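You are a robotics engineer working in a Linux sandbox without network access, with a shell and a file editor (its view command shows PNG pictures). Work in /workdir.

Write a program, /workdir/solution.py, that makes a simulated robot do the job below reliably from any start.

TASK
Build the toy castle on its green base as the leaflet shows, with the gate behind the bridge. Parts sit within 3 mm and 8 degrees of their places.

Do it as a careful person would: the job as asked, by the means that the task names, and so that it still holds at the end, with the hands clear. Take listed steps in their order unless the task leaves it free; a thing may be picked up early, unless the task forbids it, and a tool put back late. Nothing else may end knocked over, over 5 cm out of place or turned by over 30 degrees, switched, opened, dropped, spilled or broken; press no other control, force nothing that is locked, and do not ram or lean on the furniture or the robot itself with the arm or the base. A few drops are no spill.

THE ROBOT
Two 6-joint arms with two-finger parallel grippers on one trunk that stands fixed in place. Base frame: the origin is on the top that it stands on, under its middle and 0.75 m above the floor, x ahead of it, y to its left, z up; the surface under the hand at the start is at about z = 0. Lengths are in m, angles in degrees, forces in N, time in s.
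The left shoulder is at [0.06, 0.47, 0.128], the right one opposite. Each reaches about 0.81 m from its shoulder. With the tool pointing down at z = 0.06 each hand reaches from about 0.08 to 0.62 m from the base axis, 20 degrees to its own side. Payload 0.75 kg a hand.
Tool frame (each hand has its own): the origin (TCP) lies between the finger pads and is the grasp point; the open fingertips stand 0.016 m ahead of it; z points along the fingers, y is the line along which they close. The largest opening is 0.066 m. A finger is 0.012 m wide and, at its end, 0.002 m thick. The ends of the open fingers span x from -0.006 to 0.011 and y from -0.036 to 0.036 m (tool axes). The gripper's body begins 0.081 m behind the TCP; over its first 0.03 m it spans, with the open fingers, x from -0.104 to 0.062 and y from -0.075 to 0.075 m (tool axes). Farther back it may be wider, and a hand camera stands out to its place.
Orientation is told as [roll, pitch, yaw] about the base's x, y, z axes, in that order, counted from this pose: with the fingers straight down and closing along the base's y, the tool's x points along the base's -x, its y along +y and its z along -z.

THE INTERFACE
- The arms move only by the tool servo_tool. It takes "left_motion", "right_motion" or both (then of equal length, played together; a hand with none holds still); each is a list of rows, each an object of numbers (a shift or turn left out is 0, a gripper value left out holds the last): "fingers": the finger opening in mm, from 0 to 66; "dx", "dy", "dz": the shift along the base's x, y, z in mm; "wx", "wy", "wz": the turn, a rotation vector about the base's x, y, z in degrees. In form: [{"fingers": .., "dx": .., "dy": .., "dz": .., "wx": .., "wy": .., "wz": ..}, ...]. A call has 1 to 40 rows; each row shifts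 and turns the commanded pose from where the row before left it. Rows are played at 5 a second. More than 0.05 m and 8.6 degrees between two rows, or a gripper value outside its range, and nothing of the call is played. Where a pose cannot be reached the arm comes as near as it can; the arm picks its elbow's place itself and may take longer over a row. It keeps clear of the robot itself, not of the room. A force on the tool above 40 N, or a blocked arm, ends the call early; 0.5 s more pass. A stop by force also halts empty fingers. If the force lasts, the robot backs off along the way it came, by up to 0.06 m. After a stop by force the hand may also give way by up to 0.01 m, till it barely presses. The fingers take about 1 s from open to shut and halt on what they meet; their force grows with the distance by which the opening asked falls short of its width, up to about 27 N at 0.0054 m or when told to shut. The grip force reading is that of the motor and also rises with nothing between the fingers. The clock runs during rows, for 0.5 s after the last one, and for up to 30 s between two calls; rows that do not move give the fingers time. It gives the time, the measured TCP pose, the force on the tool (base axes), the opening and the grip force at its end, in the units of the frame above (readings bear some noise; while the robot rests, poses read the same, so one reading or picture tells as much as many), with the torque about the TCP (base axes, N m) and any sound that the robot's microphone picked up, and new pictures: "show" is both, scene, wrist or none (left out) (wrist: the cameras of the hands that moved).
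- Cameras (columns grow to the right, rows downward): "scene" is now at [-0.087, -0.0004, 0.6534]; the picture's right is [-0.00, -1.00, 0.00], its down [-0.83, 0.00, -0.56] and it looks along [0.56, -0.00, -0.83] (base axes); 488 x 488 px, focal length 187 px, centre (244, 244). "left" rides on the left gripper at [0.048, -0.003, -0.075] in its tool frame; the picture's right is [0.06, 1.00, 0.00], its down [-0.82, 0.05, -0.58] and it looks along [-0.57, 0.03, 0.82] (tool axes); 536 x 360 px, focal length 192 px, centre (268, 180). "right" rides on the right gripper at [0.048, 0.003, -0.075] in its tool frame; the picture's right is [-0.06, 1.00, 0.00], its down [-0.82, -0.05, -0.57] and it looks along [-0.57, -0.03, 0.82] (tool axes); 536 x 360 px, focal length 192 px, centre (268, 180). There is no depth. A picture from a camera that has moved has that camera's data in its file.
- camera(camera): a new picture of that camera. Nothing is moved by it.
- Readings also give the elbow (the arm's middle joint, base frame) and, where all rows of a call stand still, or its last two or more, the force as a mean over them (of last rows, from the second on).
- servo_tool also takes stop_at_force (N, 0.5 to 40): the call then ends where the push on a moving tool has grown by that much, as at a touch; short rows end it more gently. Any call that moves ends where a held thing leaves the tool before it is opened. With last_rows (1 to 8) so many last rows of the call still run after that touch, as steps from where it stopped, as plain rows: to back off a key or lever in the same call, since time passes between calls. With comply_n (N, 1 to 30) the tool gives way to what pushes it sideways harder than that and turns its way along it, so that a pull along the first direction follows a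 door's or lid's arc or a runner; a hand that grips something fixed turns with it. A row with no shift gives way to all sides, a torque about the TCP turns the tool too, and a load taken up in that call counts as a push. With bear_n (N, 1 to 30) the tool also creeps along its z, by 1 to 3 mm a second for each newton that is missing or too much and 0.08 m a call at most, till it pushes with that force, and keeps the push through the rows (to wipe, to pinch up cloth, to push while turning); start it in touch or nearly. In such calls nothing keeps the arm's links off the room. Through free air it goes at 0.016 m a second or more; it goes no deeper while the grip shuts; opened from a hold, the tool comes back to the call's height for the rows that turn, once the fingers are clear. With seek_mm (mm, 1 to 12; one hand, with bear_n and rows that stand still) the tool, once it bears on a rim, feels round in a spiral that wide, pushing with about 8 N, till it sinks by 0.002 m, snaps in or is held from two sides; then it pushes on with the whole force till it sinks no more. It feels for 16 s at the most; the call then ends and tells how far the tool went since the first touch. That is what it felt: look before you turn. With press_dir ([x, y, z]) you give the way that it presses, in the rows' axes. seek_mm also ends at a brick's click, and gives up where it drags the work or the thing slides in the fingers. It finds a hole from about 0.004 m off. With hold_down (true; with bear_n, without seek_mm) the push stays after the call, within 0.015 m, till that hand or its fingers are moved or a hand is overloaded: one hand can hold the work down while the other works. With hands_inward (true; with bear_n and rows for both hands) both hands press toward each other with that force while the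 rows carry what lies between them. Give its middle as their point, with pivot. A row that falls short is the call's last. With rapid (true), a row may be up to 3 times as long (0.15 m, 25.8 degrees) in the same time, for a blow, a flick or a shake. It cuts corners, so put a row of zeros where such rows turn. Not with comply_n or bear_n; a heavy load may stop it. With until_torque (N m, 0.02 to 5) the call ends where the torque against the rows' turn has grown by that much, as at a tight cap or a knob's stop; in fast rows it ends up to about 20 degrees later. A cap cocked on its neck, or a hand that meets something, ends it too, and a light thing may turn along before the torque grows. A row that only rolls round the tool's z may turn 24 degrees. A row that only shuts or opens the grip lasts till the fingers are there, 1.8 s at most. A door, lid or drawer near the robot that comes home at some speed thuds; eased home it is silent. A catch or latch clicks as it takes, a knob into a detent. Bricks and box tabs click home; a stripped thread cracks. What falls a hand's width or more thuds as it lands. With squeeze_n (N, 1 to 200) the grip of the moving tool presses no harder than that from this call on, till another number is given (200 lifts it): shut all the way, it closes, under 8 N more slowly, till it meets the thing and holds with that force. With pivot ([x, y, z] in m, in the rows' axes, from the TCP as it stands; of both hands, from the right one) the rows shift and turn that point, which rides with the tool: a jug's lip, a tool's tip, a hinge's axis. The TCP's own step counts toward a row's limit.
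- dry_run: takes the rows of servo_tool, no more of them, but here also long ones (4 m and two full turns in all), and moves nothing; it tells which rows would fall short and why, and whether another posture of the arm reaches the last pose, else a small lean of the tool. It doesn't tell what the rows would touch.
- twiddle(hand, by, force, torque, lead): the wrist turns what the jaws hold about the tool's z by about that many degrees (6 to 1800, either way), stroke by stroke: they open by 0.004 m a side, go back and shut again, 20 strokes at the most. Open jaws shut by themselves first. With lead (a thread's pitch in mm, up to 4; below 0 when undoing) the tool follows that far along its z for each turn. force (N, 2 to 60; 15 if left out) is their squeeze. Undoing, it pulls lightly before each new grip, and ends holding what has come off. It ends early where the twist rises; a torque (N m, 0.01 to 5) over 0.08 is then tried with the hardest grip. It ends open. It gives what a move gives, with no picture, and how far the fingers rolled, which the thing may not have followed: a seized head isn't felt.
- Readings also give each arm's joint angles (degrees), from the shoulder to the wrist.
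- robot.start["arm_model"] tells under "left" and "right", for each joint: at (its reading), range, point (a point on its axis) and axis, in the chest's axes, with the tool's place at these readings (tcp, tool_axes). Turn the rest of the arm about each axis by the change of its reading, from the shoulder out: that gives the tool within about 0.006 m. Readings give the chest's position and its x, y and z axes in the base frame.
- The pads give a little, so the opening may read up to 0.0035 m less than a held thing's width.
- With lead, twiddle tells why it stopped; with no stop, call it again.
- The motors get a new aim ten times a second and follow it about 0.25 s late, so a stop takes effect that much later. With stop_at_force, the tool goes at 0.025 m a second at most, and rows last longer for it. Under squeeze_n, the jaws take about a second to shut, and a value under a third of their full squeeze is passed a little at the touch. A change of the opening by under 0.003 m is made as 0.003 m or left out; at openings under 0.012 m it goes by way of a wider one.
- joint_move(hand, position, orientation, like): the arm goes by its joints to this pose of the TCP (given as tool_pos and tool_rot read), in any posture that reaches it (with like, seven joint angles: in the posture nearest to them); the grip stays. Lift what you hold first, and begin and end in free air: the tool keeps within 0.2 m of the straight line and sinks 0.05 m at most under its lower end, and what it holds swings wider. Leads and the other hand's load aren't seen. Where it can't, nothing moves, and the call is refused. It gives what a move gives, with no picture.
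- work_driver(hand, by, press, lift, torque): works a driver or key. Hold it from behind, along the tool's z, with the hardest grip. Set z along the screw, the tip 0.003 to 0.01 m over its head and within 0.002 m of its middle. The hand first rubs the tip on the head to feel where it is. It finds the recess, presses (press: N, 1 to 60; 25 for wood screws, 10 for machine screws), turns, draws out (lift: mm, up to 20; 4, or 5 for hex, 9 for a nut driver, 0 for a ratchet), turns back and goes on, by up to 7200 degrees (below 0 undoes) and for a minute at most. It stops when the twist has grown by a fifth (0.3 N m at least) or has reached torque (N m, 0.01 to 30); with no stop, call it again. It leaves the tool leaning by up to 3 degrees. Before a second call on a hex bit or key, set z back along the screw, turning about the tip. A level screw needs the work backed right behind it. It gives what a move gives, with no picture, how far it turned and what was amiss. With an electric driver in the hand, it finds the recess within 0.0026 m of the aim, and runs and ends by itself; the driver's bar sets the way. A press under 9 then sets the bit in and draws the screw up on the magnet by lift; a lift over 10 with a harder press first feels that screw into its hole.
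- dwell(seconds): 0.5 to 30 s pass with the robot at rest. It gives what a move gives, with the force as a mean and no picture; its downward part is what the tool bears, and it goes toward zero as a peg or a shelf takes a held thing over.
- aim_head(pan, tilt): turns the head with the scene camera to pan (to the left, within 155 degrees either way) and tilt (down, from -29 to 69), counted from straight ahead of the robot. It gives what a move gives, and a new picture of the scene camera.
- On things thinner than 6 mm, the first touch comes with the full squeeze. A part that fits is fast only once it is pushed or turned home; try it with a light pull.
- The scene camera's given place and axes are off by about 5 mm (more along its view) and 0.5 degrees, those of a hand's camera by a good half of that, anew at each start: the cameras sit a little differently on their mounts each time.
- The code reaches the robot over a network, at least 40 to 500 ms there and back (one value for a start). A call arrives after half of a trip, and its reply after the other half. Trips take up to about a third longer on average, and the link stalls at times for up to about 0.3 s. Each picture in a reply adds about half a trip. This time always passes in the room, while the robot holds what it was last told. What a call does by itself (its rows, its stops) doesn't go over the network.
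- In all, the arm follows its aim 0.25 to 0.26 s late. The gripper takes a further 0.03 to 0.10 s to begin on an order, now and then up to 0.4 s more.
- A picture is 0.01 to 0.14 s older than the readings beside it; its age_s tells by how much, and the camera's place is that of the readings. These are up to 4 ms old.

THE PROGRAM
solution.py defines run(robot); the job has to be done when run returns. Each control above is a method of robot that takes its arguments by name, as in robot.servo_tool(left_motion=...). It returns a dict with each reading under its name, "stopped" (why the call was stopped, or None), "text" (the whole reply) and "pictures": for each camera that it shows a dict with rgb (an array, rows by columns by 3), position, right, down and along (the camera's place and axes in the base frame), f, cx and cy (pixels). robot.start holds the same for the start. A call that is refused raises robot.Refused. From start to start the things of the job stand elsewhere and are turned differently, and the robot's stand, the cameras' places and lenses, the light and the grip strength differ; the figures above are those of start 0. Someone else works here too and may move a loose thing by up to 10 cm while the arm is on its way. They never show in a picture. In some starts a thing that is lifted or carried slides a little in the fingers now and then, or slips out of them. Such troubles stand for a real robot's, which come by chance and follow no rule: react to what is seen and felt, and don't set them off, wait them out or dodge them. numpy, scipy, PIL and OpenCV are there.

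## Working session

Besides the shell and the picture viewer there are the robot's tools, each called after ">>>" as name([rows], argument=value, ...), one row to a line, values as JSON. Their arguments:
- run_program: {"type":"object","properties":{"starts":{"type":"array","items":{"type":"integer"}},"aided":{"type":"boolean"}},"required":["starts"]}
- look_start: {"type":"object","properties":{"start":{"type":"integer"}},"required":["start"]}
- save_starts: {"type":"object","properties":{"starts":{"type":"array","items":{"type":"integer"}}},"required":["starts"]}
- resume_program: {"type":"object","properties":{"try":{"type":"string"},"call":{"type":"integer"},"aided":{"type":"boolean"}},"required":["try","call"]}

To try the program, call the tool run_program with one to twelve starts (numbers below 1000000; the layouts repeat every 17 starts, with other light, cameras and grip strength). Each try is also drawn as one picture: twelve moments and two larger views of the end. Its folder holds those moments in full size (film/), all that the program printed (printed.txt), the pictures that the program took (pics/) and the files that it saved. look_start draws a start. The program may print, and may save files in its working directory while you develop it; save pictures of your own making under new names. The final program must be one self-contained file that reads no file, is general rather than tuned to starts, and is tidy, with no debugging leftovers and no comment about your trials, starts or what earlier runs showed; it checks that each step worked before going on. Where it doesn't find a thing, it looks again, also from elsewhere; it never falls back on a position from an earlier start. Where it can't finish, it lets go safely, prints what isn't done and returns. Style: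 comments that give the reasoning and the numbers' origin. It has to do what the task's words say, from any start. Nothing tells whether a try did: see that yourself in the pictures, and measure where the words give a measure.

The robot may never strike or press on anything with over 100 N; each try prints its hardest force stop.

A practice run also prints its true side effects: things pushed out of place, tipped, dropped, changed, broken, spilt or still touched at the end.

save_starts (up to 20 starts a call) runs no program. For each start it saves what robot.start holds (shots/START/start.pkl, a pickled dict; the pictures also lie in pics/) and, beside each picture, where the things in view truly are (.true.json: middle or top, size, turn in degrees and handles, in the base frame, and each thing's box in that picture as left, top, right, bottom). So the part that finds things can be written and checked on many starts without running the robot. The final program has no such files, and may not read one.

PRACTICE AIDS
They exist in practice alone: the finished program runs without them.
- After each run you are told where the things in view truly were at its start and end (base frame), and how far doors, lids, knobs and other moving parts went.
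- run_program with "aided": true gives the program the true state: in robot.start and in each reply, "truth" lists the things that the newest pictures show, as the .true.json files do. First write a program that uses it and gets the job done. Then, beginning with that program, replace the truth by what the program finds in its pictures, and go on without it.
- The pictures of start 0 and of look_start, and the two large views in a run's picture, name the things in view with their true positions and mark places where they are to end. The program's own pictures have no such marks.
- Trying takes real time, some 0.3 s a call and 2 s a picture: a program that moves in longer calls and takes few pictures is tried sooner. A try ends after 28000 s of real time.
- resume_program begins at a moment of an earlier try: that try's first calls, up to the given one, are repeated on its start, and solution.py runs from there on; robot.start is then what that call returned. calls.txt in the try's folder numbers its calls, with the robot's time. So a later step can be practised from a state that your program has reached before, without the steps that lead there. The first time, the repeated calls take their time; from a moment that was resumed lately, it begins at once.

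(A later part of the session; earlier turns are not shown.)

```bash
cd /workdir && cat src/c_vision.py src/b_shapes.py
```

```text
from b_shapes import *  #DEV


# ---------------------------------------------------------------------------------------------
# Vision: poses are found by laying the shapes' edges on the edges in the pictures.
# ---------------------------------------------------------------------------------------------

class Body:
    """Something with a pose: a part, a hand or a camera. It moves along with its parent."""

    def __init__(self, T, shape=None, parent=None):
        self.T, self.shape, self.parent = T, shape, parent
        self.bounded = self.box = None

    def line(self):
        return [self] + (self.parent.line() if self.parent else [])

    def middle(self):
        return carry(self.T, self.shape.middle) if self.shape else self.T[:3, 3]

    def meets(self, eye, rays):
        to = self.middle() - eye
        if not len(rays) or to @ to - max((unit(rays) @ to).max(), 0) ** 2 > self.shape.radius ** 2:
            return np.ones(len(rays))
        return self.shape.meets(carry(inverse(self.T), eye), rays @ self.T[:3, :3])

    def bounds(self):
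        if self.bounded is not self.T:
            corners = carry(self.T, self.shape.corners)
            self.bounded, self.box = self.T, (corners.min(0), corners.max(0))
        return self.box

    def lowest(self):
        return self.bounds()[0][2]

    def gap(self, other):
        """Clearance to another body, as far as it is under 25 mm."""
        gap = 25.0
        low = np.maximum(self.bounds()[0], other.bounds()[0]) - gap
        high = np.minimum(self.bounds()[1], other.bounds()[1]) + gap
        if (low + gap < high).all():
            for a, b in ((self, other), (other, self)):
                points = carry(a.T, a.shape.skin)
                points = points[((points > low) & (points < high)).all(1)]
                gap = b.shape.distance(carry(inverse(b.T), points)).min(initial=gap)
        return gap

    def overlaps(self, other):
        """Whether they cannot both be there. A peg may reach into this one, for that may be hollow."""
        skin, inside = (other.shape.distance(carry(inverse(other.T) @ self.T, points))
                        for points in (self.shape.skin, self.shape.inside[:100]))
        return skin.min() < -3 or (inside < 0).mean() > 0.25


class Thing(Body):
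    """Its parent is the arm while it is held, and the base once it is built in. `home` is then the
    middle of its place, in the base's frame."""

    def __init__(self, kind, T):
        super().__init__(T, SHAPES[kind])
        self.kind, self.votes, self.home = kind, np.zeros(FACINGS.get(kind, 1)), None


class View(Body):
    """A picture and the pose of the camera that took it."""

    def __init__(self, picture, T, parent=None):
        super().__init__(T, None, parent)
        self.rgb = picture["rgb"].astype(np.float32)
        self.f = picture["f"]
        self.centre = np.array([picture["cx"], picture["cy"]]) - 0.5  # pixel middles are whole
        self.hidden = np.zeros(self.rgb.shape[:2], bool)
        self.smooth = cv2.GaussianBlur(self.rgb, (0, 0), 0.6)
        self.slopes = [cv2.Scharr(self.smooth, -1, *order) / 32 for order in ((1, 0), (0, 1))]
        # Slope of an edge that is just clearly there: the grain plus 2 % of the brightness.
        self.faint = 2.0 + 0.02 * cv2.blur(self.rgb.mean(2), (5, 5))
        self.maps = {}

    def pixels(self, local):
        """Pixels of points given in the camera's axes."""
        return self.centre + self.f * local[..., :2] / np.maximum(local[..., 2:], 1.0)

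    def index(self, pixels):
        """Row and column of each pixel, and whether it is in the picture and not hidden."""
        height, width = self.hidden.shape
        column = np.clip(pixels[..., 0] + 0.5, 0, width - 1).astype(int)
        row = np.clip(pixels[..., 1] + 0.5, 0, height - 1).astype(int)
        inside = (column > 2) & (column < width - 3) & (row > 2) & (row < height - 3)
        return row, column, inside & ~self.hidden[row, column]

    def locate(self, points):
        return self.index(self.pixels(carry(inverse(self.T), points)))

    def share(self, body):
        """How much of the body is in the picture."""
        return self.locate(carry(body.T, body.shape.skin))[2].mean()

    def cover(self, bodies, margin):
        """The pixels that these bodies cover, and `margin` more round them."""
        cover = np.zeros(self.hidden.shape, np.uint8)
        for body in bodies:
            for solid in body.shape.solids:
                local = carry(inverse(self.T) @ body.T, solid.corners)
                front, back = local[local[:, 2] >= 5], local[local[:, 2] < 5]
                cut = [a + (b - a) * (a[2] - 5) / (a[2] - b[2]) for a in front for b in back]
                if len(front):
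                    outline = self.pixels(np.vstack([front, *cut])).round().astype(np.int32)
                    cv2.fillConvexPoly(cover, cv2.convexHull(outline), 1)
        return cv2.dilate(cover, np.ones((2 * margin + 1,) * 2, np.uint8)) > 0

    def edge_points(self, body, blockers, spacing=3.0):
        """The points on the body's edges that this camera sees, about `spacing` pixels apart: their
        numbers in the shape, their pixels, the edges' normals and the length that each stands for."""
        shape = body.shape
        to_camera = inverse(self.T) @ body.T
        sight = shape.points - inverse(to_camera)[:3, 3]
        left, right = (np.einsum("ij,ij->i", sight, side) < 0 for side in (shape.left, shape.right))
        local = carry(to_camera, shape.points)
        pixels = self.pixels(local)
        facing = np.where(shape.soft, left ^ right, left | right)
        ids = np.flatnonzero(facing & self.index(pixels)[2] & (local[:, 2] > 15))
        along = self.pixels(local[ids] + shape.steps[ids] @ to_camera[:3, :3].T) - pixels[ids]
        length = np.linalg.norm(along, axis=1)
        thin = np.diff(np.cumsum(length) // spacing, prepend=-1) > 0
        ids, along, length = ids[thin], along[thin], np.maximum(length[thin], spacing)
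        rays = carry(body.T, shape.points[ids] + 0.15 * shape.out[ids]) - self.T[:3, 3]
        seen = np.ones(len(ids), bool)
        for blocker in blockers if len(ids) else ():
            seen[seen] = blocker.meets(self.T[:3, 3], rays[seen]) == 1
        return ids[seen], pixels[ids[seen]], unit(along[seen, ::-1] * [-1, 1]), length[seen]

    def edges_near(self, pixels, normals, reach):
        """For each point the four clearest edges along its normal: distances and clearness (0..1)."""
        step = max(0.5, reach / 10)
        ts = np.arange(-reach - step, reach + 1.5 * step, step)
        line = pixels[:, None] + ts[:, None] * normals[:, None]
        across = along = 0
        for aside in (-1.5, 0, 1.5):
            at = (line + aside * (normals[:, ::-1] * [-1, 1])[:, None]).astype(np.float32)
            gx, gy = (cv2.remap(s, at, None, cv2.INTER_CUBIC) / 3 for s in self.slopes)
            across = across + gx * normals[:, :1, None] + gy * normals[:, 1:, None]
            along = along + gy * normals[:, :1, None] - gx * normals[:, 1:, None]
        across, along = np.linalg.norm(across, axis=2), np.linalg.norm(along, axis=2)
        before, here, after = across[:, :-2], across[:, 1:-1], across[:, 2:]
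        row, column, usable = self.index(line[:, 1:-1])
        peak = (here > before) & (here >= after) & (here > 2 * along[:, 1:-1]) & usable
        place = ts[1:-1] + step * (after - before) / np.maximum(4 * here - 2 * before - 2 * after, 1e-6)
        # A sharpened picture has a halo beside each edge: a peak next to a far higher one is not real.
        crest = cv2.dilate(across, np.ones((1, 2 * round(2.5 / step) + 1), np.uint8))[:, 1:-1]
        clear = here ** 2 / (here ** 2 + self.faint[row, column] ** 2)
        clear *= peak * np.minimum(1, 2 * here / (crest + 1e-6)) ** 2
        best = np.argsort(-clear, axis=1)[:, :4]
        return np.take_along_axis(place * peak, best, 1), np.take_along_axis(clear, best, 1)

    def edge_map(self, spread):
        """For eight directions, how near each pixel is to a clear edge of that direction (0..1)."""
        if spread not in self.maps:
            gx, gy = self.slopes
            xx, yy, xy = (cv2.blur((a * b).sum(2), (3, 3)) for a, b in ((gx, gx), (gy, gy), (gx, gy)))
            power = np.hypot(xx - yy, 2 * xy)
            angle = np.arctan2(2 * xy, xx - yy)
            clear = power / (power + 4 * self.faint ** 2) * ~self.hidden
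            layers = [clear * np.maximum(np.cos(angle - k * np.pi / 4), 0) ** 2 for k in range(8)]
            layers = [cv2.dilate(layer.astype(np.float32), np.ones((spread, spread), np.uint8)) for layer in layers]
            layers = [cv2.GaussianBlur(layer, (0, 0), 0.3 * spread) for layer in layers]
            self.maps[spread] = np.array(layers, np.float16)
        return self.maps[spread]

    def edge_values(self, local, normals, spread):
        """How well each edge point (camera axes) lies on an edge, and where it is in the picture."""
        layer = np.rint(np.arctan2(normals[..., 1], normals[..., 0]) * 8 / np.pi).astype(int) % 8
        row, column, usable = self.index(self.pixels(local))
        return self.edge_map(spread)[layer, row, column].astype(np.float32), row, column, usable

    def tint_map(self, kind):
        """How well each pixel's colour suits this kind of thing (0..1)."""
        if "tints" not in self.maps:
            log = np.log(self.smooth + 4)
            tints = np.dstack([log.mean(2), log[..., 0] - log[..., 1], log[..., 1] - log[..., 2]])
            # The table is the brighter half of what is nearly colourless in the working area.
            row, column, usable = self.locate(grid(np.arange(40, 500, 10), span(540, 10), [0]))
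            table = tints[row[usable], column[usable]]
            table = table[np.abs(table[:, 1:] - [0.04, 0.1]).max(1) < 0.18]
            if len(table) < 20:
                table = tints.reshape(-1, 3)
            self.maps["tints"] = tints - np.median(table[table[:, 0] >= np.median(table[:, 0])], 0) + [0.05, 0, 0]
        if kind not in self.maps:
            middle, spread = TINTS[kind]
            misfit = (((self.maps["tints"] - middle) / spread) ** 2).sum(2) / 2.5
            self.maps[kind] = (1 / (1 + misfit ** 2)).astype(np.float16)
        return self.maps[kind]


class Match:
    """The bodies' edge points in one view, each with the picture's edges near it."""

    def __init__(self, view, bodies, blockers, reach):
        self.view, self.bodies = view, bodies
        found = [view.edge_points(body, blockers) for body in bodies]
        self.owner = np.concatenate([np.full(len(f[0]), k) for k, f in enumerate(found)])
        self.ids, self.pixels, self.normals, self.length = map(np.concatenate, zip(*found))
        self.places, self.clear = np.zeros((2, 0, 4))
        self.trust = np.ones(len(self.ids))
        if not len(self.ids):
            return
        self.places, self.clear = view.edges_near(self.pixels, self.normals, reach)
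        # Edges that run side by side (the two rims of a chamfer) melt into one in the picture.
        # Trust those less, and leave an edge in the picture to the model's edge nearest to it.
        a, b = cKDTree(self.pixels).query_pairs(5.0, output_type="ndarray").T
        a, b = np.r_[a, b], np.r_[b, a]
        gap = ((self.pixels[b] - self.pixels[a]) * self.normals[a]).sum(1)
        beside = (np.abs((self.normals[a] * self.normals[b]).sum(1)) > 0.9) & (np.abs(gap) > 0.4)
        room = np.full((2, len(self.ids)), 9.0)
        np.minimum.at(room, ((gap[beside] > 0).astype(int), a[beside]), np.abs(gap[beside]))
        self.trust = np.clip(room.min(0) / 4, 0.3, 1) ** 2
        if reach <= 2.5:
            self.clear *= (self.places > -room[0, :, None] / 2 - 0.2) & (self.places < room[1, :, None] / 2 + 0.2)

    def misses(self, tolerance):
        """At the present poses: the points, how far each is from its best edge, the belief in that
        pairing, and how the miss grows as the point moves."""
        points = np.vstack([carry(body.T, body.shape.points[self.ids[self.owner == k]])
                            for k, body in enumerate(self.bodies)])
        local = carry(inverse(self.view.T), points)
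        moved = ((self.view.pixels(local) - self.pixels) * self.normals).sum(1)
        miss = moved[:, None] - self.places
        belief = self.clear / (1 + (miss / tolerance) ** 2) ** 2
        best = belief.argmax(1)[:, None]
        miss, belief = (np.take_along_axis(x, best, 1)[:, 0] for x in (miss, belief))
        slope = np.c_[self.normals, -(self.normals * local[:, :2]).sum(1) / local[:, 2]]
        return points, miss, belief, slope * self.view.f / local[:, 2:] @ self.view.T[:3, :3].T


class Fit:
    """Moves what is in `free` until the bodies' edges lie on those of the pictures.

    `free` maps a body, a hand or a view to the doubt in its pose against its parent: a covariance
    or six deviations (three shifts, three turns, base axes). `others` only hide things or ride
    along. Each stage looks for edges within a narrower reach (pixels)."""

    def __init__(self, views, bodies, free, others=(), reaches=(6, 3.5, 2, 2)):
        blockers = list(dict.fromkeys([*bodies, *others]))
        self.movers = list(free)
        self.riders = {link for body in [*views, *blockers] for link in body.line()}
        self.prior = block_diag(*(np.linalg.inv(doubt) if np.ndim(doubt) == 2 else np.diag(np.power(doubt, -2.0))
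                                  for doubt in free.values()))
        self.gone = np.zeros(len(self.prior))
        for reach in reaches:
            self.matches = [Match(view, bodies, blockers, reach) for view in views]
            for _ in range(4):
                self.improve(max(0.7, reach * 0.4))
        self.tally = {body: np.zeros(2) for body in bodies}
        for match in self.matches:
            weight = match.length * match.trust
            good = weight * np.minimum(1, 1.5 * match.misses(1.2)[2])
            for k, body in enumerate(bodies):
                self.tally[body] += good[match.owner == k].sum(), weight[match.owner == k].sum()

    def rows(self, match, points, slope):
        """How each miss grows with each mover's six numbers."""
        J = np.zeros((len(points), len(self.prior)))
        for k, mover in enumerate(self.movers):
            carried = np.array([mover in body.line() for body in match.bodies], float)
            sign = carried[match.owner] - (mover in match.view.line())
            lever = np.radians(np.cross(points - mover.middle(), slope))
            J[:, 6 * k:6 * k + 6] = sign[:, None] * np.c_[slope, lever]
        return J

    def improve(self, tolerance):
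        self.information, pull = self.prior, self.prior @ self.gone
        for match in self.matches:
            points, miss, belief, slope = match.misses(tolerance)
            # Errors are alike along an edge: 20 pixels of it count as one reading, good to 0.25.
            weight = belief * match.trust * match.length / 20 / 0.25 ** 2
            J = self.rows(match, points, slope)
            self.information = self.information + J.T @ (J * weight[:, None])
            pull = pull + J.T @ (weight * miss)
        step = -np.linalg.solve(self.information, pull)
        self.gone += step
        motions = {m: nudge(s, m.middle()) for m, s in zip(self.movers, step.reshape(-1, 6))}
        for rider in self.riders:
            for link in rider.line():
                if link in motions:
                    rider.T = motions[link] @ rider.T

    def doubt(self, mover):
        k = 6 * self.movers.index(mover)
        return np.linalg.inv(self.information)[k:k + 6, k:k + 6]

    def seen(self, body):
        """Length of the body's edges that should be in sight, in pixels."""
        return self.tally.get(body, (0, 0))[1]

    def shows(self, thing):
        """Whether that is enough to judge by. The flag is small, but nothing else is as red."""
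        return self.seen(thing) > (35 if thing.kind == "flag" else 70)

    def quality(self, body):
        """Share of them that was found: 0.6 to 0.9 for a true pose, under 0.45 for a false one."""
        return self.tally.get(body, (0, 0))[0] / max(self.seen(body), 1.0)

    def evidence(self, body):
        return (self.quality(body) - 0.45) * self.seen(body)


def peaks(options, scores, apart, count):
    """Numbers of the best options, no two of them nearer than `apart`."""
    chosen, scores = [], np.array(scores, float)
    while len(chosen) < count and scores.max(initial=-np.inf) > -np.inf:
        chosen.append(scores.argmax())
        scores[np.linalg.norm(options - options[chosen[-1]], axis=1) < apart] = -np.inf
    return chosen


def likely_steps(view, bodies, blockers, steps, pivot, spread=5, count=3):
    """Of many motions of the bodies (six numbers each, base axes, about the pivot), the few that
    lay their edges best on the picture's."""
    found = [(body, *view.edge_points(body, blockers, 5.0)) for body in bodies]
    points = np.vstack([carry(body.T, body.shape.points[ids]) for body, ids, *_ in found])
    if len(points) < 10:
        return []
    some = np.unique(np.linspace(0, len(points) - 1, 160).astype(int))
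    points, normals = points[some], np.vstack([f[3] for f in found])[some]
    turns = view.T[:3, :3].T @ Rotation.from_rotvec(steps[:, 3:], degrees=True).as_matrix()
    shifts = carry(inverse(view.T), pivot + steps[:, :3])
    local = np.float32(points - pivot) @ np.float32(turns.transpose(0, 2, 1)) + np.float32(shifts[:, None])
    values, _, _, usable = view.edge_values(local, normals, spread)
    where = view.pixels(local[:, ::20]).reshape(len(steps), -1)
    apart = 1.2 * spread * np.sqrt(where.shape[1] / 2)
    return [nudge(steps[k], pivot) for k in peaks(where, np.where(usable, values, 0.25).mean(1), apart, count)]
from a_geom import *  #DEV


# ---------------------------------------------------------------------------------------------
# The kit, measured from close pictures to about 0.3 mm. Each part stands on z = 0 of its frame.
# ---------------------------------------------------------------------------------------------

PLATE, STUD_CIRCLE, PINS = 12.0, 85.0, (-65.0, -95.0)
TOWER_SHOULDER, TURRET_CAP, KEEP_CAP = 61.8, 45.0, 127.9


def polar(radius, angle, z=0.0):
    return turn(0, 0, angle) @ [radius, 0, z]


def loop(points, normal):
    return polyline([*points, points[0]], normal)


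def mouth(width, sides=6):
    return loop(rings([(0, width)], sides), -UP)


def windows(radius, half, sill, spring):
    arch = [(half * np.cos(a), spring + half * np.sin(a)) for a in np.radians(np.arange(0, 181, 45))]
    return [line for R in (turn(0, 0, a) for a in range(30, 360, 60))
            for line in loop([R @ [radius, y, z] for y, z in [(half, sill), *arch, (-half, sill)]], R[:, 0])]


def base_shape():
    """x points to the rear stud; sand, moat and path are painted on."""
    plate = [turn(0, 0, a) @ [half, side * (half * np.tan(np.pi / 6) - 4), z]
             for z, half in ((0, 125.6), (PLATE - 0.6, 125.6), (PLATE, 125.0))
             for a in range(0, 360, 60) for side in (-1, 1)]
    solids = [Solid(plate, 35), hexagon((PLATE, 26.6), (23.9, 26.6), (26.2, 23))]
    solids += [hexagon((PLATE, 44.6), (21.85, 44.6), (24.1, 40.8), at=polar(STUD_CIRCLE, a))
               for a in (0, 120, 240)]
    solids += [cylinder((PLATE, 5.7), (20.5, 5.7), (22, 3.4), at=(x, 0)) for x in PINS]
    lines = loop([polar(STUD_CIRCLE, a, PLATE) for a in (0, 120, 240)], UP)
    lines += [((x, -y, PLATE), (x, y, PLATE), UP) for x, y in ((-61.3, 70), (-94.3, 80))]
    lines += polyline([(x, y, PLATE) for x, y in ((-123, 20.3), (-97.7, 20.3), (-97.7, -20.3), (-123, -20.3))], UP)
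    return Shape(solids, lines)


def tower_shape():
    """x points between the two slots, which is toward the castle's middle."""
    solids = [hexagon((0, 52.1), (TOWER_SHOULDER, 52.1)),
              hexagon((TOWER_SHOULDER, 44.75), (67.8, 44.75), (70, 40.9))]
    solids += [Solid([turn(0, 0, a) @ [x, side * y, z] for x in (25.5, 32.8) for y in (6.7, 9.5) for z in (0, 55.3)])
               for a in (-30, 30) for side in (-1, 1)]
    return Shape(solids, mouth(46.8))


def wall_shape(arch):
    thick = (-5.9, 5.9)
    solids = [box((x - 6, x + 6), thick, (50, 58)) for x in (-30.4, -10.15, 10.15, 30.4)]
    if not arch:
        return Shape(solids + [box((-47, 47), thick, (0, 50))])
    for side in (-1, 1):
        haunch = ((16.5, 23.8), (16.5, 50), (4.3, 50), (4.3, 35.8))
        solids += [box((side * 16.5, side * 47), thick, (0, 50)),
                   Solid([(side * x, y, z) for x, z in haunch for y in thick])]
    return Shape(solids + [box((-4.3, 4.3), thick, (35.8, 50))])


def bridge_shape():
    solids = [box((-28, 28), (-18.3, 18.3), (0, 5.2))]
    solids += [box((-28, 28), (side * 18.3, side * 21.8), (0, 17.3)) for side in (-1, 1)]
    return Shape(solids, [line for x in (-15, 15) for z, normal in ((5.2, UP), (0, -UP))
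                          for line in loop(rings([(z, 7.7)], 12, (x, 0)), normal)])


def leaflet_shape():
    """A board that leans back by 30 degrees, with the rules between its panels."""
    R = turn(0, 30, 0)
    rules = [((-208, z), (208, z)) for z in (7, 97, 184, 270)] + [((y, 97), (y, 270)) for y in (-103, 0, 103)]
    return Shape([Solid(grid((0, 1), (-211, 211), (0, 302)) @ R.T)],
                 [(R @ [0, *a], R @ [0, *b], -R[:, 0]) for a, b in rules], 5.0)


SHAPES = {
    "leaflet": leaflet_shape(),
    "base": base_shape(),
    "tower": tower_shape(),
    "gate": wall_shape(arch=True),
    "battlement": wall_shape(arch=False),
    "bridge": bridge_shape(),
    "keep": Shape([hexagon((0, 34.2), (118.9, 34.2)), hexagon((118.9, 40.2), (KEEP_CAP, 40.2)),
                   cylinder((KEEP_CAP, 6), (137, 6), (140, 3.4))],
                  windows(17.1, 2.25, 93.4, 108.5) + mouth(28.7)),
    "turret": Shape([hexagon((0, 52.2), (39.9, 52.2)), hexagon((39.9, 56.1), (TURRET_CAP, 56.1)),
                     cylinder((TURRET_CAP, 13.7), (67.8, 13.7), (69, 11.2))],
                    windows(26.1, 3.9, 9.9, 23.2) + mouth(46.8)),
    "flag": Shape([cylinder((0, 23.2), (3.2, 23.2)), cylinder((3.2, 14.5), (17.9, 14.5)),
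                   cylinder((17.9, 4.75), (70, 4.75)),
                   Solid([(x, y, z) for x, z in ((1.5, 48), (1.5, 67.7), (30, 58.2)) for y in (-0.6, 0.6)])],
                  mouth(7.2, 12), 1.0),
    "roof": Shape([hexagon((0, 70.4), (99, 4))]),
}

# The smallest turn about its own axis that leaves each thing as it was.
REPEAT = {"leaflet": 360, "base": 360, "tower": 360, "gate": 180, "battlement": 180, "bridge": 180,
          "keep": 60, "turret": 60, "flag": 360, "roof": 60}
HOLLOW = ("tower", "turret", "keep", "roof")  # open below, to go over a stud or peg
FACINGS = {"base": 6, "tower": 6, "flag": 12}  # turns that are tried where they look nearly alike

# Colours against the bare table, as logarithms of brightness, red / green and green / blue: the
# middle and the spread. Seen like that, they hardly change with the light or the camera.
TINTS = {"leaflet": ((-0.3, 0, 0), (1, 0.3, 0.3)),
         "base": ((-0.7, -0.6, 0.55), (0.5, 0.25, 0.25)),
         "tower": ((-0.9, -0.06, -0.04), (0.5, 0.06, 0.06)),
         "gate": ((-0.55, 0.12, 0.3), (0.45, 0.08, 0.12)),
         "battlement": ((-0.8, -0.05, -0.04), (0.45, 0.06, 0.06)),
         "bridge": ((-1.3, 0.3, 0.26), (0.6, 0.13, 0.15)),
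         "keep": ((-0.3, 0, 0.04), (0.45, 0.05, 0.05)),
         "turret": ((-0.3, 0.02, 0.17), (0.5, 0.06, 0.06)),
         "flag": ((-1.0, 0.85, 0.08), (0.6, 0.4, 0.2)),
         "roof": ((-1.45, 0.31, 0.06), (0.5, 0.12, 0.09))}


# ---------------------------------------------------------------------------------------------
# The robot. The fingers are given shut, in the tool's axes; each moves by half the opening.
# ---------------------------------------------------------------------------------------------

def finger_edges(side):
    """The edges that stand out against the table in the hand's own picture."""
    ends = [((-1.8, 0.1, 16.3), (-22.1, 5.7, -40)), ((8.1, 0.1, 16.3), (-1.8, 0.1, 16.3)),
            ((8.1, 1.9, 16.3), (16.2, 19.5, -24.4)), ((24.4, 9, -43.1), (24.4, 22, -43.1))]
    return Shape([], [(*np.multiply(pair, [1, side, 1]), (1, 0, 0)) for pair in ends], 1.0)


def finger_shape(side):
    blade = [(x, y, 16.3) for x in (-1.8, 8.1) for y in (0.1, 1.9)]
    blade += [(-25, 6.5, -48), (21, 5, -38), (19, 25, -37), (-24, 26, -48)]
    return Shape([Solid(np.multiply(blade, [1, side, 1])),
                  box((-24, 24.6), (side * 5.6, side * 27), (-43, -56)),
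                  box((-20, 19), (side * 6, side * 36), (-56, -81))], spacing=6.0)


FINGER_EDGES = {side: finger_edges(side) for side in (1, -1)}
FINGERS = {side: finger_shape(side) for side in (1, -1)}
TIP = np.array([3.0, 0.0, 15.0])  # the pads lean inward, so they bear at their very ends

# Within its stated bounds the gripper's body is a cross, as the other hand's camera shows: the
# fingers' rail, a camera on either side of it, and the wrist behind.
GRIPPER = Shape([box((-28, 26), (-76, 76), (-73, -112)), box((26, 64), (-17, 17), (-68, -125)),
                 box((-45, -28), (-32, 32), (-76, -112)), box((-106, -28), (-27, 27), (-88, -145)),
                 box((-48, 48), (-42, 42), (-112, -235))], spacing=6.0)
FOREARM = Shape([box((-38, 38), (-38, 38), (0, -300))], spacing=10.0)

# An arm's foot. Dry runs tell its size: the robot keeps its hands some 3 mm clear of this.
PEDESTAL = Shape([Solid(np.vstack([grid((-x, x), (-y, y), (0, 83)) for x, y in ((106, 50), (59, 97))])),
                  cylinder((83, 126), (150, 126))], spacing=10.0)
CAMERA_POST = Shape([cylinder((0, 108), (25, 108)), cylinder((25, 70), (560, 70))], spacing=10.0)
```

```bash
cd /workdir && cat dev/rl.py dev/v3.py dev/y5.py; ls runs | tail -15; grep -n "flag" runs/036_start115/trace.txt | cut -c1-260 | head -80
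```

```text
"""run logs and offline replay"""
import sys; sys.path.insert(0,'/workdir/dev')
import pickle,cv2,glob,os,numpy as np,functools
def rundir(r): return glob.glob(f'/workdir/runs/{r}*' if isinstance(r,str) else f'/workdir/runs/{int(r):03d}_*')[0]
@functools.cache
def rlog(r): return pickle.load(open(rundir(r)+'/log.pkl','rb'))
@functools.cache
def picmap(r):
    fs=[f for f in sorted(glob.glob(rundir(r)+'/pics/*.png'),key=lambda f:int(os.path.basename(f).split('_')[0]))]
    ns=[n for n,(name,kw,rep) in enumerate(rlog(r)) if n and isinstance(rep,dict) and rep['pictures']]
    return dict(zip(ns[::-1],fs[::-1]))
@functools.cache
def first(r):
    if rlog(r)[0][2]['time_s']<=1: return 0
    return int(open(rundir(r)+'/calls.txt').read().strip().split('\n')[-1].split()[0])-len(rlog(r))+1
def rgb(r,n): return cv2.imread(picmap(r)[n-first(r)])[:,:,::-1].copy()
class Done(BaseException): pass
class Replay:
    """returns the logged replies from call n on"""
    class Refused(Exception): pass
    def __init__(s,r,n=None,stop=10**9):
        s.r,s.L,s.k0=r,rlog(r),first(r); s.n=s.k0 if n is None else n; s.start=s.L[0][2]; s.stop=stop
    def __getattr__(s,name):
        def call(**kw):
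            import off
            if s.n>=s.stop or s.n+1-s.k0>=len(s.L): raise Done('end')
            nm,k,rep=s.L[s.n+1-s.k0]
            if nm!=name: raise Done(f'diverged at {s.n+1}: {name} vs {nm}')
            s.n+=1; off.DEV['call']=s.n
            if isinstance(rep,str): raise s.Refused(rep)
            rep=dict(rep); rep['pictures']={c:{**p,'rgb':rgb(s.r,s.n)} for c,p in rep['pictures'].items()}
            if 'truth' in rep and name=='camera': off.DEV['truth']=[off.truth_pose(t) for t in rep['truth'] if t['name'] in off.KIND]
            return rep
        return call
def replay(r,stop,hook=None):
    """the job as it was after call `stop`; hook(scene,arm,view,fit) runs after each look"""
    import off
    snaps=[f for f in sorted(glob.glob(rundir(r)+'/snaps/*.pkl')) if int(f[-8:-4])<stop]
    old=off.Scene.look
    def look(self,arm,*a,**k):
        out=old(self,arm,*a,**k)
        if hook: hook(self,arm,*out)
        return out
    off.Scene.look=look
    drops={int(l.split()[0]) for l in open(rundir(r)+'/trace.txt') if 'TEST DROP' in l}; plain=off.Arm.play
    def play(self,rows,**k):
        if off.DEV['call']+1 in drops:
            plain(self,rows[:1]); plain(self,rows[:1]); raise off.Trouble('test drop')
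        plain(self,rows,**k)
    off.Arm.play=play
    try:
        if snaps:
            R=Replay(r,int(snaps[-1][-8:-4]),stop); job=off.restore(snaps[-1],R); job.build(False)
        else:
            R=Replay(r,None,stop); job=off.Job(R); job.build()
    except Done as e: print(e)
    except off.Trouble as e: print('Trouble',e)
    finally: off.Scene.look=old; off.Arm.play=plain
    return job
"""zoomed overlays of a kind at some calls: v3.py RUN kind half call call ..."""
from off import *
from rl import *
r=sys.argv[1]; kind=sys.argv[2]; h=int(sys.argv[3]); calls=list(map(int,sys.argv[4:])); ims=[]
os.environ['TRACE']='0'
def hook(S,arm,view,q):
    if DEV['call'] in calls and DEV['call'] not in seen:
        seen.add(DEV['call'])
        part=min((p for p in S.parts if p.kind==kind),key=lambda p:norm(p.middle()-view.T[:3,3]))
        l=carry(inverse(view.T),part.middle()); u,v=view.pixels(l); hh=int(h*view.f/l[2]); u,v=int(u),int(v)
        raw=np.pad(view.rgb,((300,300),(300,300),(0,0)))[v+300-hh:v+300+hh,u+300-hh:u+300+hh]
        im=cv2.resize((255*(raw/255)**0.7).astype('u1'),(450,450),interpolation=cv2.INTER_CUBIC); sc=450/(2*hh)
        ids,px,nn,ln=view.edge_points(part,[part,*S.obstacles(arm)],1.0)
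        for p in px: cv2.circle(im,(int((p[0]-u+hh+0.5)*sc),int((p[1]-v+hh+0.5)*sc)),1,(0,255,0),-1)
        im=im[::-1,::-1].copy(); cv2.putText(im,f"{DEV['call']} {q.get(part,0):.2f} {versus(part)}",(5,20),0,0.55,(0,0,255),2); ims.append(im)
seen=set()
for c in calls:
    if c not in seen: replay(r,c,hook)
ld.sheet(ims,'/workdir/tmp/a.png',3)
"""corrupt a tower's belief by some mm, replay the looks of the turret's placement"""
from off import *
import off
from rl import *
r='034_start105'; os.environ['TRACE']='0'
for bad in ((0,0),(4.3,-2.9),(-4,0),(0,4)):
    R=Replay(r,433,461); job=restore(rundir(r)+'/snaps/0433.pkl',R); S=job.scene
    t=job.places[1].part; t.T=shifted(t.T,np.r_[bad,0]); out=[]
    old=Scene.look
    def look(self,arm,*a,**k):
        v,q=old(self,arm,*a,**k)
        if t in q: out.append(f"{DEV['call']}:{q[t]:.2f}{versus(t)}")
        return v,q
    Scene.look=look
    try: job.build(False)
    except Done as e: out.append(str(e))
    Scene.look=old; print(bad,*out,versus(S.base))
033_start103
033_start104
033_start105
034_start105
035_start103
036_start106
036_start107
036_start108
036_start109
036_start110
036_start111
036_start112
036_start113
036_start114
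036_start115
14:  17   32.7   found flag [379.42 279.48   0.  ] 89 lean 0 14 (3.1 -3.9 0.0 | -173.2)
15:  20   38.7  look left moved [ 0.26 -0.29  0.15 -0.07  0.   -0.04] base:0.86/971(6.7 -3.8 0.0 | 0.9) towe:0.71/290 towe:0.52/99 towe:0.81/244 turr:0.87/153 turr:0.81/158 flag:0.43/37
16:  20   38.7   recheck flag [379.72 279.64   0.  ] 0.43 -> 0.88 tint 0.95 [ 0.01  0.01 -0.06 -0.   -0.03  5.48]
18:  23   44.6  look left moved [ 0.1   0.42  0.18  0.04  0.03 -0.05] base:0.86/585(6.8 -3.6 0.0 | 0.8) keep:0.73/308 towe:0.71/179 towe:0.80/324 towe:0.68/107 turr:0.83/164 flag:0.48/58
19:  23   44.6   recheck flag [379.07 279.49  -0.06] 0.48 -> 0.77 tint 0.93 [ 0.24  0.03 -0.    0.   -0.   -4.74]
20:  26   52.1  look left moved [-0.98  0.11  0.52  0.14  0.01 -0.04] towe:0.74/288 towe:0.79/173 turr:0.83/141 turr:0.79/210 flag:0.66/43 turr:0.70/159
82: 121  252.6  look left moved [-0.69 -0.22 -0.2   0.14 -0.05 -0.05] base:0.80/618(7.2 -2.1 0.0 | 0.9) towe:0.74/161 towe:0.79/150 towe:0.85/759 turr:0.87/255 flag:0.88/190 turr:0.92/490
85: 124  258.0  look left moved [-0.32  0.21  0.16  0.02 -0.06 -0.04] base:0.80/646(7.4 -2.3 0.0 | 1.0) towe:0.67/213 towe:0.77/201 towe:0.83/940 turr:0.95/102 flag:0.81/104
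127: 172  348.6  look right moved [ 0.26  0.3   0.17 -0.03  0.07  0.05] base:0.96/1075(6.9 -3.0 0.0 | 0.9) gate:0.74/318(6.5 -3.9 -0.0 | 1.1) towe:0.84/1081 towe:0.81/522 towe:0.68/411 turr:0.80/163 flag:0.66/41 turr:0.81/174
138: 188  382.2  look right moved [ 1.35  2.03  0.34 -0.01  0.04  0.01] base:0.95/760(7.3 -2.5 0.0 | 1.0) gate:0.93/362 towe:0.82/263 towe:0.81/739 turr:0.91/374 flag:0.75/112 turr:0.85/200 brid:0.88/518 batt*:0.85/508(7.9 -2.7 -0.3 | 0.1)
143: 192  389.3  look right moved [ 0.21  0.59 -0.14 -0.02 -0.03  0.  ] base:0.95/766(7.4 -2.5 0.0 | 1.0) gate:0.86/504 towe:0.86/364 towe:0.86/993 turr:0.77/156 flag:0.81/129 turr:0.85/81 brid:0.88/538 batt*:0.82/500(7.7 -2.8 -0.0 | 0.5)
151: 197  398.3  look right moved [ 0.09  0.2   0.12 -0.   -0.01  0.02] base:0.96/732(7.5 -2.4 0.0 | 1.0) gate:0.88/532 towe:0.84/335 towe:0.87/1129 turr:0.76/91 flag:0.84/135 brid:0.93/495 batt*:0.81/520(5.9 -4.1 3.4 | 0.9)
154: 200  402.9  look right moved [-0.04  0.27 -0.1   0.04 -0.06 -0.03] base:0.96/769(7.5 -2.4 0.0 | 1.1) gate:0.91/438 towe:0.84/379 towe:0.86/1228 flag:0.81/131 brid:0.90/389 batt*:0.79/501(7.8 -2.9 -0.5 | 0.3)
157: 202  406.1  look right moved [ 0.05 -0.2   0.01  0.02 -0.02 -0.01] base:0.96/729(7.5 -2.3 0.0 | 1.0) gate:0.92/681 towe:0.83/427 towe:0.84/1176 flag:0.87/151 brid:0.89/381 batt*:0.84/480(6.8 -3.0 0.4 | 0.7)
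248: 325  636.1  look right moved [-1.45 -0.09  0.52 -0.02 -0.22 -0.37] base:0.94/566(7.1 -3.5 0.0 | 1.0) keep:0.82/493 towe:0.91/439 towe:0.88/565 turr:0.89/303 flag:0.75/164 roof:0.90/535 brid*:0.83/604(7.2 -4.4 0.3 | 1.1)
258: 334  651.9  look right moved [-0.3  -0.41  0.16  0.05 -0.08  0.03] base:0.65/635(7.2 -3.6 0.0 | 1.1) keep:0.68/535 gate:0.77/318 towe:0.80/198 towe:0.79/206 turr:0.91/283 flag:0.76/85 brid:0.92/320(7.4 -5.1 0.0 | 1.1) batt:0.77/165 batt:0.74/168 roof:0.89
284: 372  723.5  look left moved [ 0.14  0.01  0.02 -0.16 -0.14 -0.46] base:0.75/85(7.1 -3.0 0.0 | 1.5) towe:0.72/112 turr:0.81/314 flag:0.76/158 turr:0.86/663
287: 376  729.6  look left moved [-0.25 -0.53  0.2   0.13  0.07 -0.1 ] towe:0.65/126 turr:0.78/318 flag:0.79/240 turr:0.84/998
304: 393  764.4  look left moved [ 0.19 -0.07 -0.02 -0.07 -0.08 -0.14] base:0.90/383(7.1 -3.2 0.0 | 1.1) keep:0.72/268 gate:0.83/415 towe:0.89/345 towe:0.85/548 turr:0.89/155 flag:0.82/116 turr:0.88/549(8.0 -3.8 -0.1 | 0.6) brid:0.94/391 batt:0.79/121 roof:0.8
327: 421  813.6 MOVE flag lean 0>0 start pitch [15.    0.02] w 14.5 left direct cost 2.2 from [379.64 279.36  -0.06] to [370.59   8.54 139.93] pitch [15.05 -0.04] grip cost 0
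328: 426  826.6  look left moved [-0.1   1.44 -0.    0.08 -0.04  0.01] flag:0.60/148
330: 429  830.9  look left moved [-0.63  0.89 -0.38 -0.01  0.09  0.03] flag:0.64/466
336: 437  852.4  look left moved [ 0.69 -1.91  0.44 -0.12  0.04  0.1 ] base:0.91/473(7.3 -5.7 0.0 | 1.4) keep:0.77/466 gate:0.89/191 towe:0.76/191 towe:0.53/138 turr:0.83/361 turr:0.81/303 brid:0.95/198 batt:0.89/211 flag*:0.64/387(6.9 -4.4 1.0 | 166.2)
339: 439  855.7  look left moved [ 0.02 -0.07 -0.03 -0.02 -0.1   0.07] base:0.91/425(7.4 -5.7 0.0 | 1.3) keep:0.71/444 gate:0.87/234 towe:0.77/189 towe:0.58/156 turr:0.90/376 turr:0.92/298 brid:0.93/250 batt:0.87/272 flag*:0.74/372(7.0 -2.8 0.7 | 167.0)
349: 448  871.3  look left moved [ 0.19 -0.41 -0.16 -0.18 -0.03 -0.05] base:0.94/471(7.5 -6.1 0.0 | 1.3) keep:0.76/504 gate:0.92/267 towe:0.74/238 towe:0.60/183 turr:0.89/506 turr:0.92/288 brid:0.93/260 batt:0.90/301 flag*:0.68/361(7.5 -4.1 0.1 | 168.0)
351: 452  877.8  look left moved [-0.26  0.2  -0.17  0.11  0.03  0.05] base:0.90/519(7.4 -5.7 0.0 | 1.3) keep:0.70/340 gate:0.92/163 towe:0.67/148 towe:0.58/98 turr:0.87/71 turr:0.89/299 flag:0.61/159(7.6 -4.3 -0.1 | 168.4) turr:0.80/205 brid:0.88/224 batt:0.9
352: 452  877.8   refit flag 1 0.7078845513393859
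353: 452  877.8   sits flag [ 1.02  0.58  0.26  0.27 -0.33 19.17] (7.8 -3.9 0.2 | -173.5) (7.4 -5.7 0.0 | 1.3)
354: 459  893.0  look right moved [ 0.47 -2.21 -0.38  0.01 -0.04  0.25] base:0.90/534(7.3 -5.2 0.0 | 1.3) keep:0.73/158 towe:0.73/118 towe:0.56/102 turr:0.81/155 turr:0.75/157 flag:0.62/92(7.2 -4.8 -0.1 | 168.9) turr:0.91/158 brid:0.85/109 roof:0.85/75
355: 459  893.0   refit flag 2 0.6701906378165949
356: 459  893.0   sits flag [ 1.15 -0.12 -0.48  0.22 -0.18 13.16] (7.9 -4.1 -0.5 | -179.5) (7.3 -5.2 0.0 | 1.3)
357: 466  907.1  look left moved [-0.27  0.16 -1.21 -0.08 -0.05 -0.1 ] base:0.88/562(7.4 -5.2 0.0 | 1.3) keep:0.66/168 towe:0.67/84 towe:0.71/108 towe:0.80/120 turr:0.89/178 turr:0.82/167 flag:0.62/114(7.4 -3.9 -0.1 | 169.1) turr:0.77/167 brid:0.82/113
358: 466  907.1   refit flag 3 0.6575438220963957
359: 466  907.1   sits flag [ 1.07 -0.11 -0.47  0.15 -0.14 21.26] (7.9 -4.1 -0.5 | -171.5) (7.4 -5.2 0.0 | 1.3)
360: 466  907.1 TROUBLE the flag has not stayed in its place 
362: 475  923.1  look right moved [-0.87  1.66 -0.16 -0.01 -0.05 -0.06] base:0.88/480(6.7 -3.2 0.0 | 1.2) keep:0.73/245 towe:0.64/71 towe:0.84/151 towe:0.59/128 turr:0.82/162 turr:0.84/177 flag:0.55/135 turr:0.89/222 brid:0.85/147
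363: 481  935.3  look left moved [-0.83  1.56 -0.37  0.02 -0.06 -0.17] base:0.87/469(6.8 -3.6 0.0 | 1.2) keep:0.62/201 towe:0.68/96 towe:0.68/111 towe:0.81/139 turr:0.89/239 turr:0.79/187 flag:0.80/104 turr:0.81/157 brid:0.84/144
377: 487  947.1  look right moved [-0.27  0.13 -0.35  0.04 -0.05  0.02] base:0.88/451(6.6 -3.3 0.0 | 1.2) keep:0.66/185 towe:0.54/93 towe:0.82/151 towe:0.43/76 turr:0.82/201 flag:0.82/155 turr:0.85/254 brid:0.81/118 roof:0.81/199
382: 493  957.9 MOVE flag lean 1>0 start pitch [15.47  0.39] w 14.5 left detour cost 2.1 from [369.88   9.89 139.86] to [270. 180.   0.] pitch [15. -0.] grip cost 0
383: 498  968.7  look left moved [-0.29  0.65  0.6   0.01  0.01  0.07] base:0.97/475(6.6 -3.5 0.0 | 1.2) keep:0.70/306 gate:0.87/174 towe:0.71/120 towe:0.67/141 turr:0.83/216 flag:0.72/165 turr:0.85/253 brid:0.89/165 batt:0.88/188
385: 501  973.2  look left moved [ 0.19 -0.15  0.01  0.05 -0.02 -0.04] base:0.94/447(6.8 -3.4 0.0 | 1.3) keep:0.73/498 gate:0.90/282 towe:0.74/181 towe:0.62/214 turr:0.90/222 flag:0.80/511 turr:0.93/357 brid:0.97/219 batt:0.95/264
392: 507  984.9   SLID flag [-0.98  1.34  0.85 -0.09 -0.26  3.03]
393: 507  984.9  look left moved [-0.09  0.3  -0.02  0.06  0.    0.01] base:0.97/462(6.8 -3.1 0.0 | 1.3) keep:0.73/439 gate:0.90/191 towe:0.72/164 towe:0.55/172 turr:0.83/313 turr:0.87/401 brid:0.94/136 batt:0.90/212 flag*:0.76/379(6.0 -1.1 1.3 | 4.0)
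394: 510  992.4  look left moved [-1.95  1.23  0.16 -0.15 -0.01  0.19] base:0.80/278(6.9 -3.1 0.0 | 1.2) towe:0.56/114 batt:0.80/108 flag*:0.78/378(3.7 -1.2 2.1 | 4.5)
397: 512  995.6  look left moved [-0.34 -0.01 -0.06 -0.    0.03 -0.02] base:0.77/275(6.9 -3.1 0.0 | 1.2) flag*:0.78/381(3.9 -1.0 1.7 | 4.6)
401: 514  998.4  look left moved [-0.12  0.27 -0.24 -0.    0.03 -0.03] base:0.74/271(6.9 -3.1 0.0 | 1.2) flag*:0.79/370(3.7 -1.1 1.7 | 4.8)
403: 518 1004.6  look left moved [ 0.9   0.28 -0.6  -0.19 -0.32 -0.19] base:0.89/324(7.0 -3.0 0.0 | 1.1) towe:0.85/224 towe:0.81/133 flag:0.67/145(4.1 -2.0 -0.0 | 8.7) batt:0.69/116
404: 521 1007.4 MOVE flag lean 0>0 start pitch [22.5  0. ] w 14.5 left direct cost 3.1 from [271.3  177.54  -0.  ] to [369.95  10.99 139.93] pitch [22.51 -0.05] grip cost 0
405: 526 1020.0  look left moved [-0.72 -0.46  1.04  0.22 -0.21  0.49] base:0.90/399(6.9 -2.8 0.0 | 1.4) gate:0.88/241 towe:0.94/416 flag:0.81/161 brid:0.95/269
408: 530 1026.4  look left moved [ 0.86  0.66 -0.44 -0.1  -0.18 -0.26] base:0.70/428(7.0 -3.3 0.0 | 1.5) towe:0.93/205 flag:0.86/423
412: 536 1041.5  look left moved [ 0.64 -0.91  0.01  0.01  0.19 -0.07] base:0.91/455(6.9 -3.0 0.0 | 1.4) keep:0.78/479 gate:0.77/310 towe:0.76/111 turr:0.93/87 turr:0.85/442 turr:0.65/134 brid:0.87/213 batt:0.89/119 flag*:0.84/355(8.0 -2.3 0.8 | 1.6)
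416: 539 1046.9  look left moved [ 0.21 -0.12  0.43 -0.02  0.02 -0.02] base:0.91/455(6.8 -3.0 0.0 | 1.4) keep:0.76/510 gate:0.80/366 towe:0.78/141 turr:0.90/160 turr:0.86/633 brid:0.92/176 batt:0.86/160 flag*:0.86/352(6.7 -2.8 0.0 | 1.5)
420: 542 1051.2  look left moved [ 0.16  0.08 -0.28 -0.02  0.03 -0.02] base:0.91/417(6.8 -3.1 0.0 | 1.4) keep:0.73/554 gate:0.85/409 towe:0.74/165 turr:0.85/302 turr:0.89/825 turr:0.73/79 brid:1.00/131 batt:0.81/165 batt:0.96/139 flag*:0.84/364(7.1 -2.7 0.6 | 
422: 546 1057.6  look left moved [-0.37  0.05  0.39  0.09 -0.04  0.07] base:0.95/338(6.8 -2.8 0.0 | 1.3) keep:0.80/315 gate:0.69/187 towe:0.75/121 turr:0.82/162 turr:0.87/482 flag:0.83/197(6.4 -3.3 -0.1 | 1.4) turr:0.78/176 brid:0.97/79 batt:0.74/119 batt:0.77
423: 546 1057.6   refit flag 1 0.811152514985304
424: 546 1057.6   sits flag [ 0.51  0.02  0.31 -0.09  0.13 11.75] (6.3 -3.3 0.2 | 13.1) (6.8 -2.8 0.0 | 1.3)
425: 550 1064.9  look left moved [-0.1   0.27 -0.75 -0.12  0.08 -0.1 ] base:0.89/557(6.9 -3.0 0.0 | 1.3) keep:0.64/171 towe:0.62/84 towe:0.80/103 towe:0.81/116 turr:0.89/157 turr:0.85/179 flag:0.78/107(5.8 -2.6 -0.1 | 1.5) turr:0.79/145 brid:0.80/113
426: 550 1064.9   refit flag 2 0.8071335656026482
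427: 550 1064.9   sits flag [ 0.47 -0.03  0.1  -0.    0.12 11.43] (6.4 -3.5 0.0 | 12.7) (6.9 -3.0 0.0 | 1.3)
428: 556 1077.0  look right moved [-0.07  0.21 -0.14 -0.02 -0.05  0.  ] base:0.90/536(6.9 -3.3 0.0 | 1.3) keep:0.61/169 towe:0.73/120 towe:0.51/106 turr:0.82/150 turr:0.75/161 flag:0.75/94(6.2 -4.4 -0.1 | 1.5) turr:0.86/162 brid:0.83/121 roof:0.88/96
429: 556 1077.0   refit flag 3 0.7966907386060527
430: 556 1077.0   sits flag [ 0.5  -0.26 -0.21  0.04  0.05  0.21] (6.4 -4.0 -0.3 | 1.5) (6.9 -3.3 0.0 | 1.3)
440: 574 1115.0  look right moved [-0.75 -1.61  0.    0.13  0.09  0.19] base:0.99/117(7.1 -4.9 0.0 | 1.6) keep:0.92/173 turr:0.74/267 turr:0.86/395 flag:0.79/535 batt:0.82/209 roof*:0.94/786(5.8 -5.3 -0.3 | 1.6)
443: 576 1118.2  look right moved [ 0.19 -0.09  0.11 -0.04 -0.02  0.04] base:1.00/127(7.1 -5.0 0.0 | 1.6) keep:0.91/261 turr:0.87/391 turr:0.92/459 flag:0.79/592 batt:0.89/242 roof*:0.89/786(5.9 -5.3 -0.0 | 1.5)
449: 580 1125.1  look right moved [-0.1   0.02 -0.14  0.02  0.   -0.01] base:0.96/163(7.2 -5.0 0.0 | 1.7) keep:0.89/385 towe:0.67/107 turr:0.84/303 turr:0.89/405 flag:0.76/622 batt:0.87/254 roof*:0.87/737(6.1 -5.7 -0.1 | 0.8)
452: 585 1133.6  look right moved [ 0.26 -0.14 -0.2   0.01  0.   -0.13] base:0.99/277(7.1 -4.9 0.0 | 1.6) keep:0.77/422 towe:0.73/189 turr:0.94/165 turr:0.83/287 flag:0.76/328 batt:0.88/123 batt:0.82/113 roof:0.70/454(6.4 -5.6 -0.2 | 1.2)
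462: 601 1168.1  look right moved [-0.23  1.04  0.22 -0.21 -0.66  0.78] base:0.98/158(7.0 -4.9 0.0 | 1.6) keep:0.88/96 turr:0.78/260 flag:0.70/543 batt:0.82/240 roof:0.74/194 roof*:0.80/787(7.1 -3.8 -0.1 | 1.3)
465: 603 1170.9  look right moved [-0.1   0.06  0.1   0.04  0.05  0.05] base:0.98/152(6.8 -4.7 0.0 | 1.5) keep:0.92/158 turr:0.88/362 flag:0.73/554 batt:0.87/256 roof:0.88/159 roof*:0.79/787(7.6 -2.5 -0.1 | 0.7)
471: 607 1177.9  look right moved [-0.22  0.24  0.09 -0.05 -0.05  0.08] base:0.97/182(6.8 -4.7 0.0 | 1.4) keep:0.93/210 turr:0.83/341 flag:0.71/484 batt:0.90/272 roof:0.95/345 roof*:0.82/753(7.3 -2.7 -0.0 | 1.2)
474: 612 1186.3  look right moved [ 0.44 -0.61  0.04  0.02 -0.    0.  ] base:0.98/188(6.8 -4.8 0.0 | 1.4) keep:0.83/285 towe:0.74/127 turr:0.93/165 flag:0.62/331 batt:0.84/106 roof:0.86/653 roof:0.64/452(7.1 -3.0 -0.2 | 1.2)
490: 641 1239.3  look right moved [-0.88  1.16 -0.2   0.06  0.01  0.16] base:0.80/394(6.4 -3.0 0.0 | 0.9) keep:0.69/317 gate:0.59/73 towe:0.83/162 towe:0.66/112 turr:0.95/97 turr:0.93/109 flag:0.87/156 turr:0.90/325 brid:0.83/161 roof:0.74/326 roof:0.81/311
491: 647 1251.2  look left moved [ 0.1   1.13  0.02 -0.18  0.01 -0.51] base:0.82/349(6.5 -2.8 0.0 | 0.9) towe:0.81/86 towe:0.70/85 towe:0.96/149 turr:0.95/120 turr:0.86/151 flag:0.83/109 turr:0.78/193 brid:0.87/138 roof:0.88/559 roof:0.81/349
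496: 647 1251.2   refit flag 2 0.8479677808851968
497: 647 1251.2   sits flag [ 0.58 -0.32 -0.12  0.01  0.14  0.41] (6.1 -3.5 -0.2 | 1.3) (6.5 -2.8 0.0 | 0.9)
503: 649 1254.7  look left moved [ 0.12 -0.    0.04  0.02  0.03  0.  ] base:0.87/367(6.5 -2.7 0.0 | 0.9) towe:0.76/110 towe:0.85/151 turr:0.95/147 turr:0.89/131 flag:0.86/78 brid:0.81/89 roof:0.93/465 roof:0.87/333
507: 655 1266.1  look right moved [-0.05  0.28  0.14  0.07  0.03 -0.02] base:0.92/397(6.7 -2.5 0.0 | 0.9) keep:0.75/202 towe:0.73/101 towe:0.76/156 turr:0.90/111 flag:0.81/145 turr:0.87/352 brid:0.77/125 roof:0.92/148 roof:0.67/305
533: 683 1319.5  look right moved [ 0.02  0.07  0.38 -0.08  0.06 -0.03] base:0.88/458(6.8 -2.6 0.0 | 0.8) towe:0.61/94 towe:0.85/158 towe:0.57/105 turr:0.93/81 turr:0.90/79 flag:0.81/131 turr:0.71/73 brid:0.83/114 roof:0.66/228 roof:0.72/244 roof:0.86/443(7.6 
536: 685 1323.0  look right moved [-0.33 -0.2  -0.16  0.    0.03 -0.  ] base:0.84/380(6.7 -2.5 0.0 | 0.8) towe:0.78/175 towe:0.61/85 turr:0.89/95 turr:0.94/92 flag:0.85/79 turr:0.82/117 brid:0.87/149 roof:0.69/306 roof:0.75/301 roof:0.86/493
537: 691 1335.0  look left moved [ 0.25  1.04 -0.17 -0.1  -0.01 -0.14] base:0.83/340(6.8 -2.3 0.0 | 0.8) towe:0.80/73 towe:0.70/85 towe:0.84/151 turr:0.89/123 turr:0.87/155 flag:0.78/103 turr:0.95/89 brid:0.84/130 roof:0.86/560 roof:0.80/355 roof:0.83/312
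544: 691 1335.0   refit flag 2 0.8407121241202663
```

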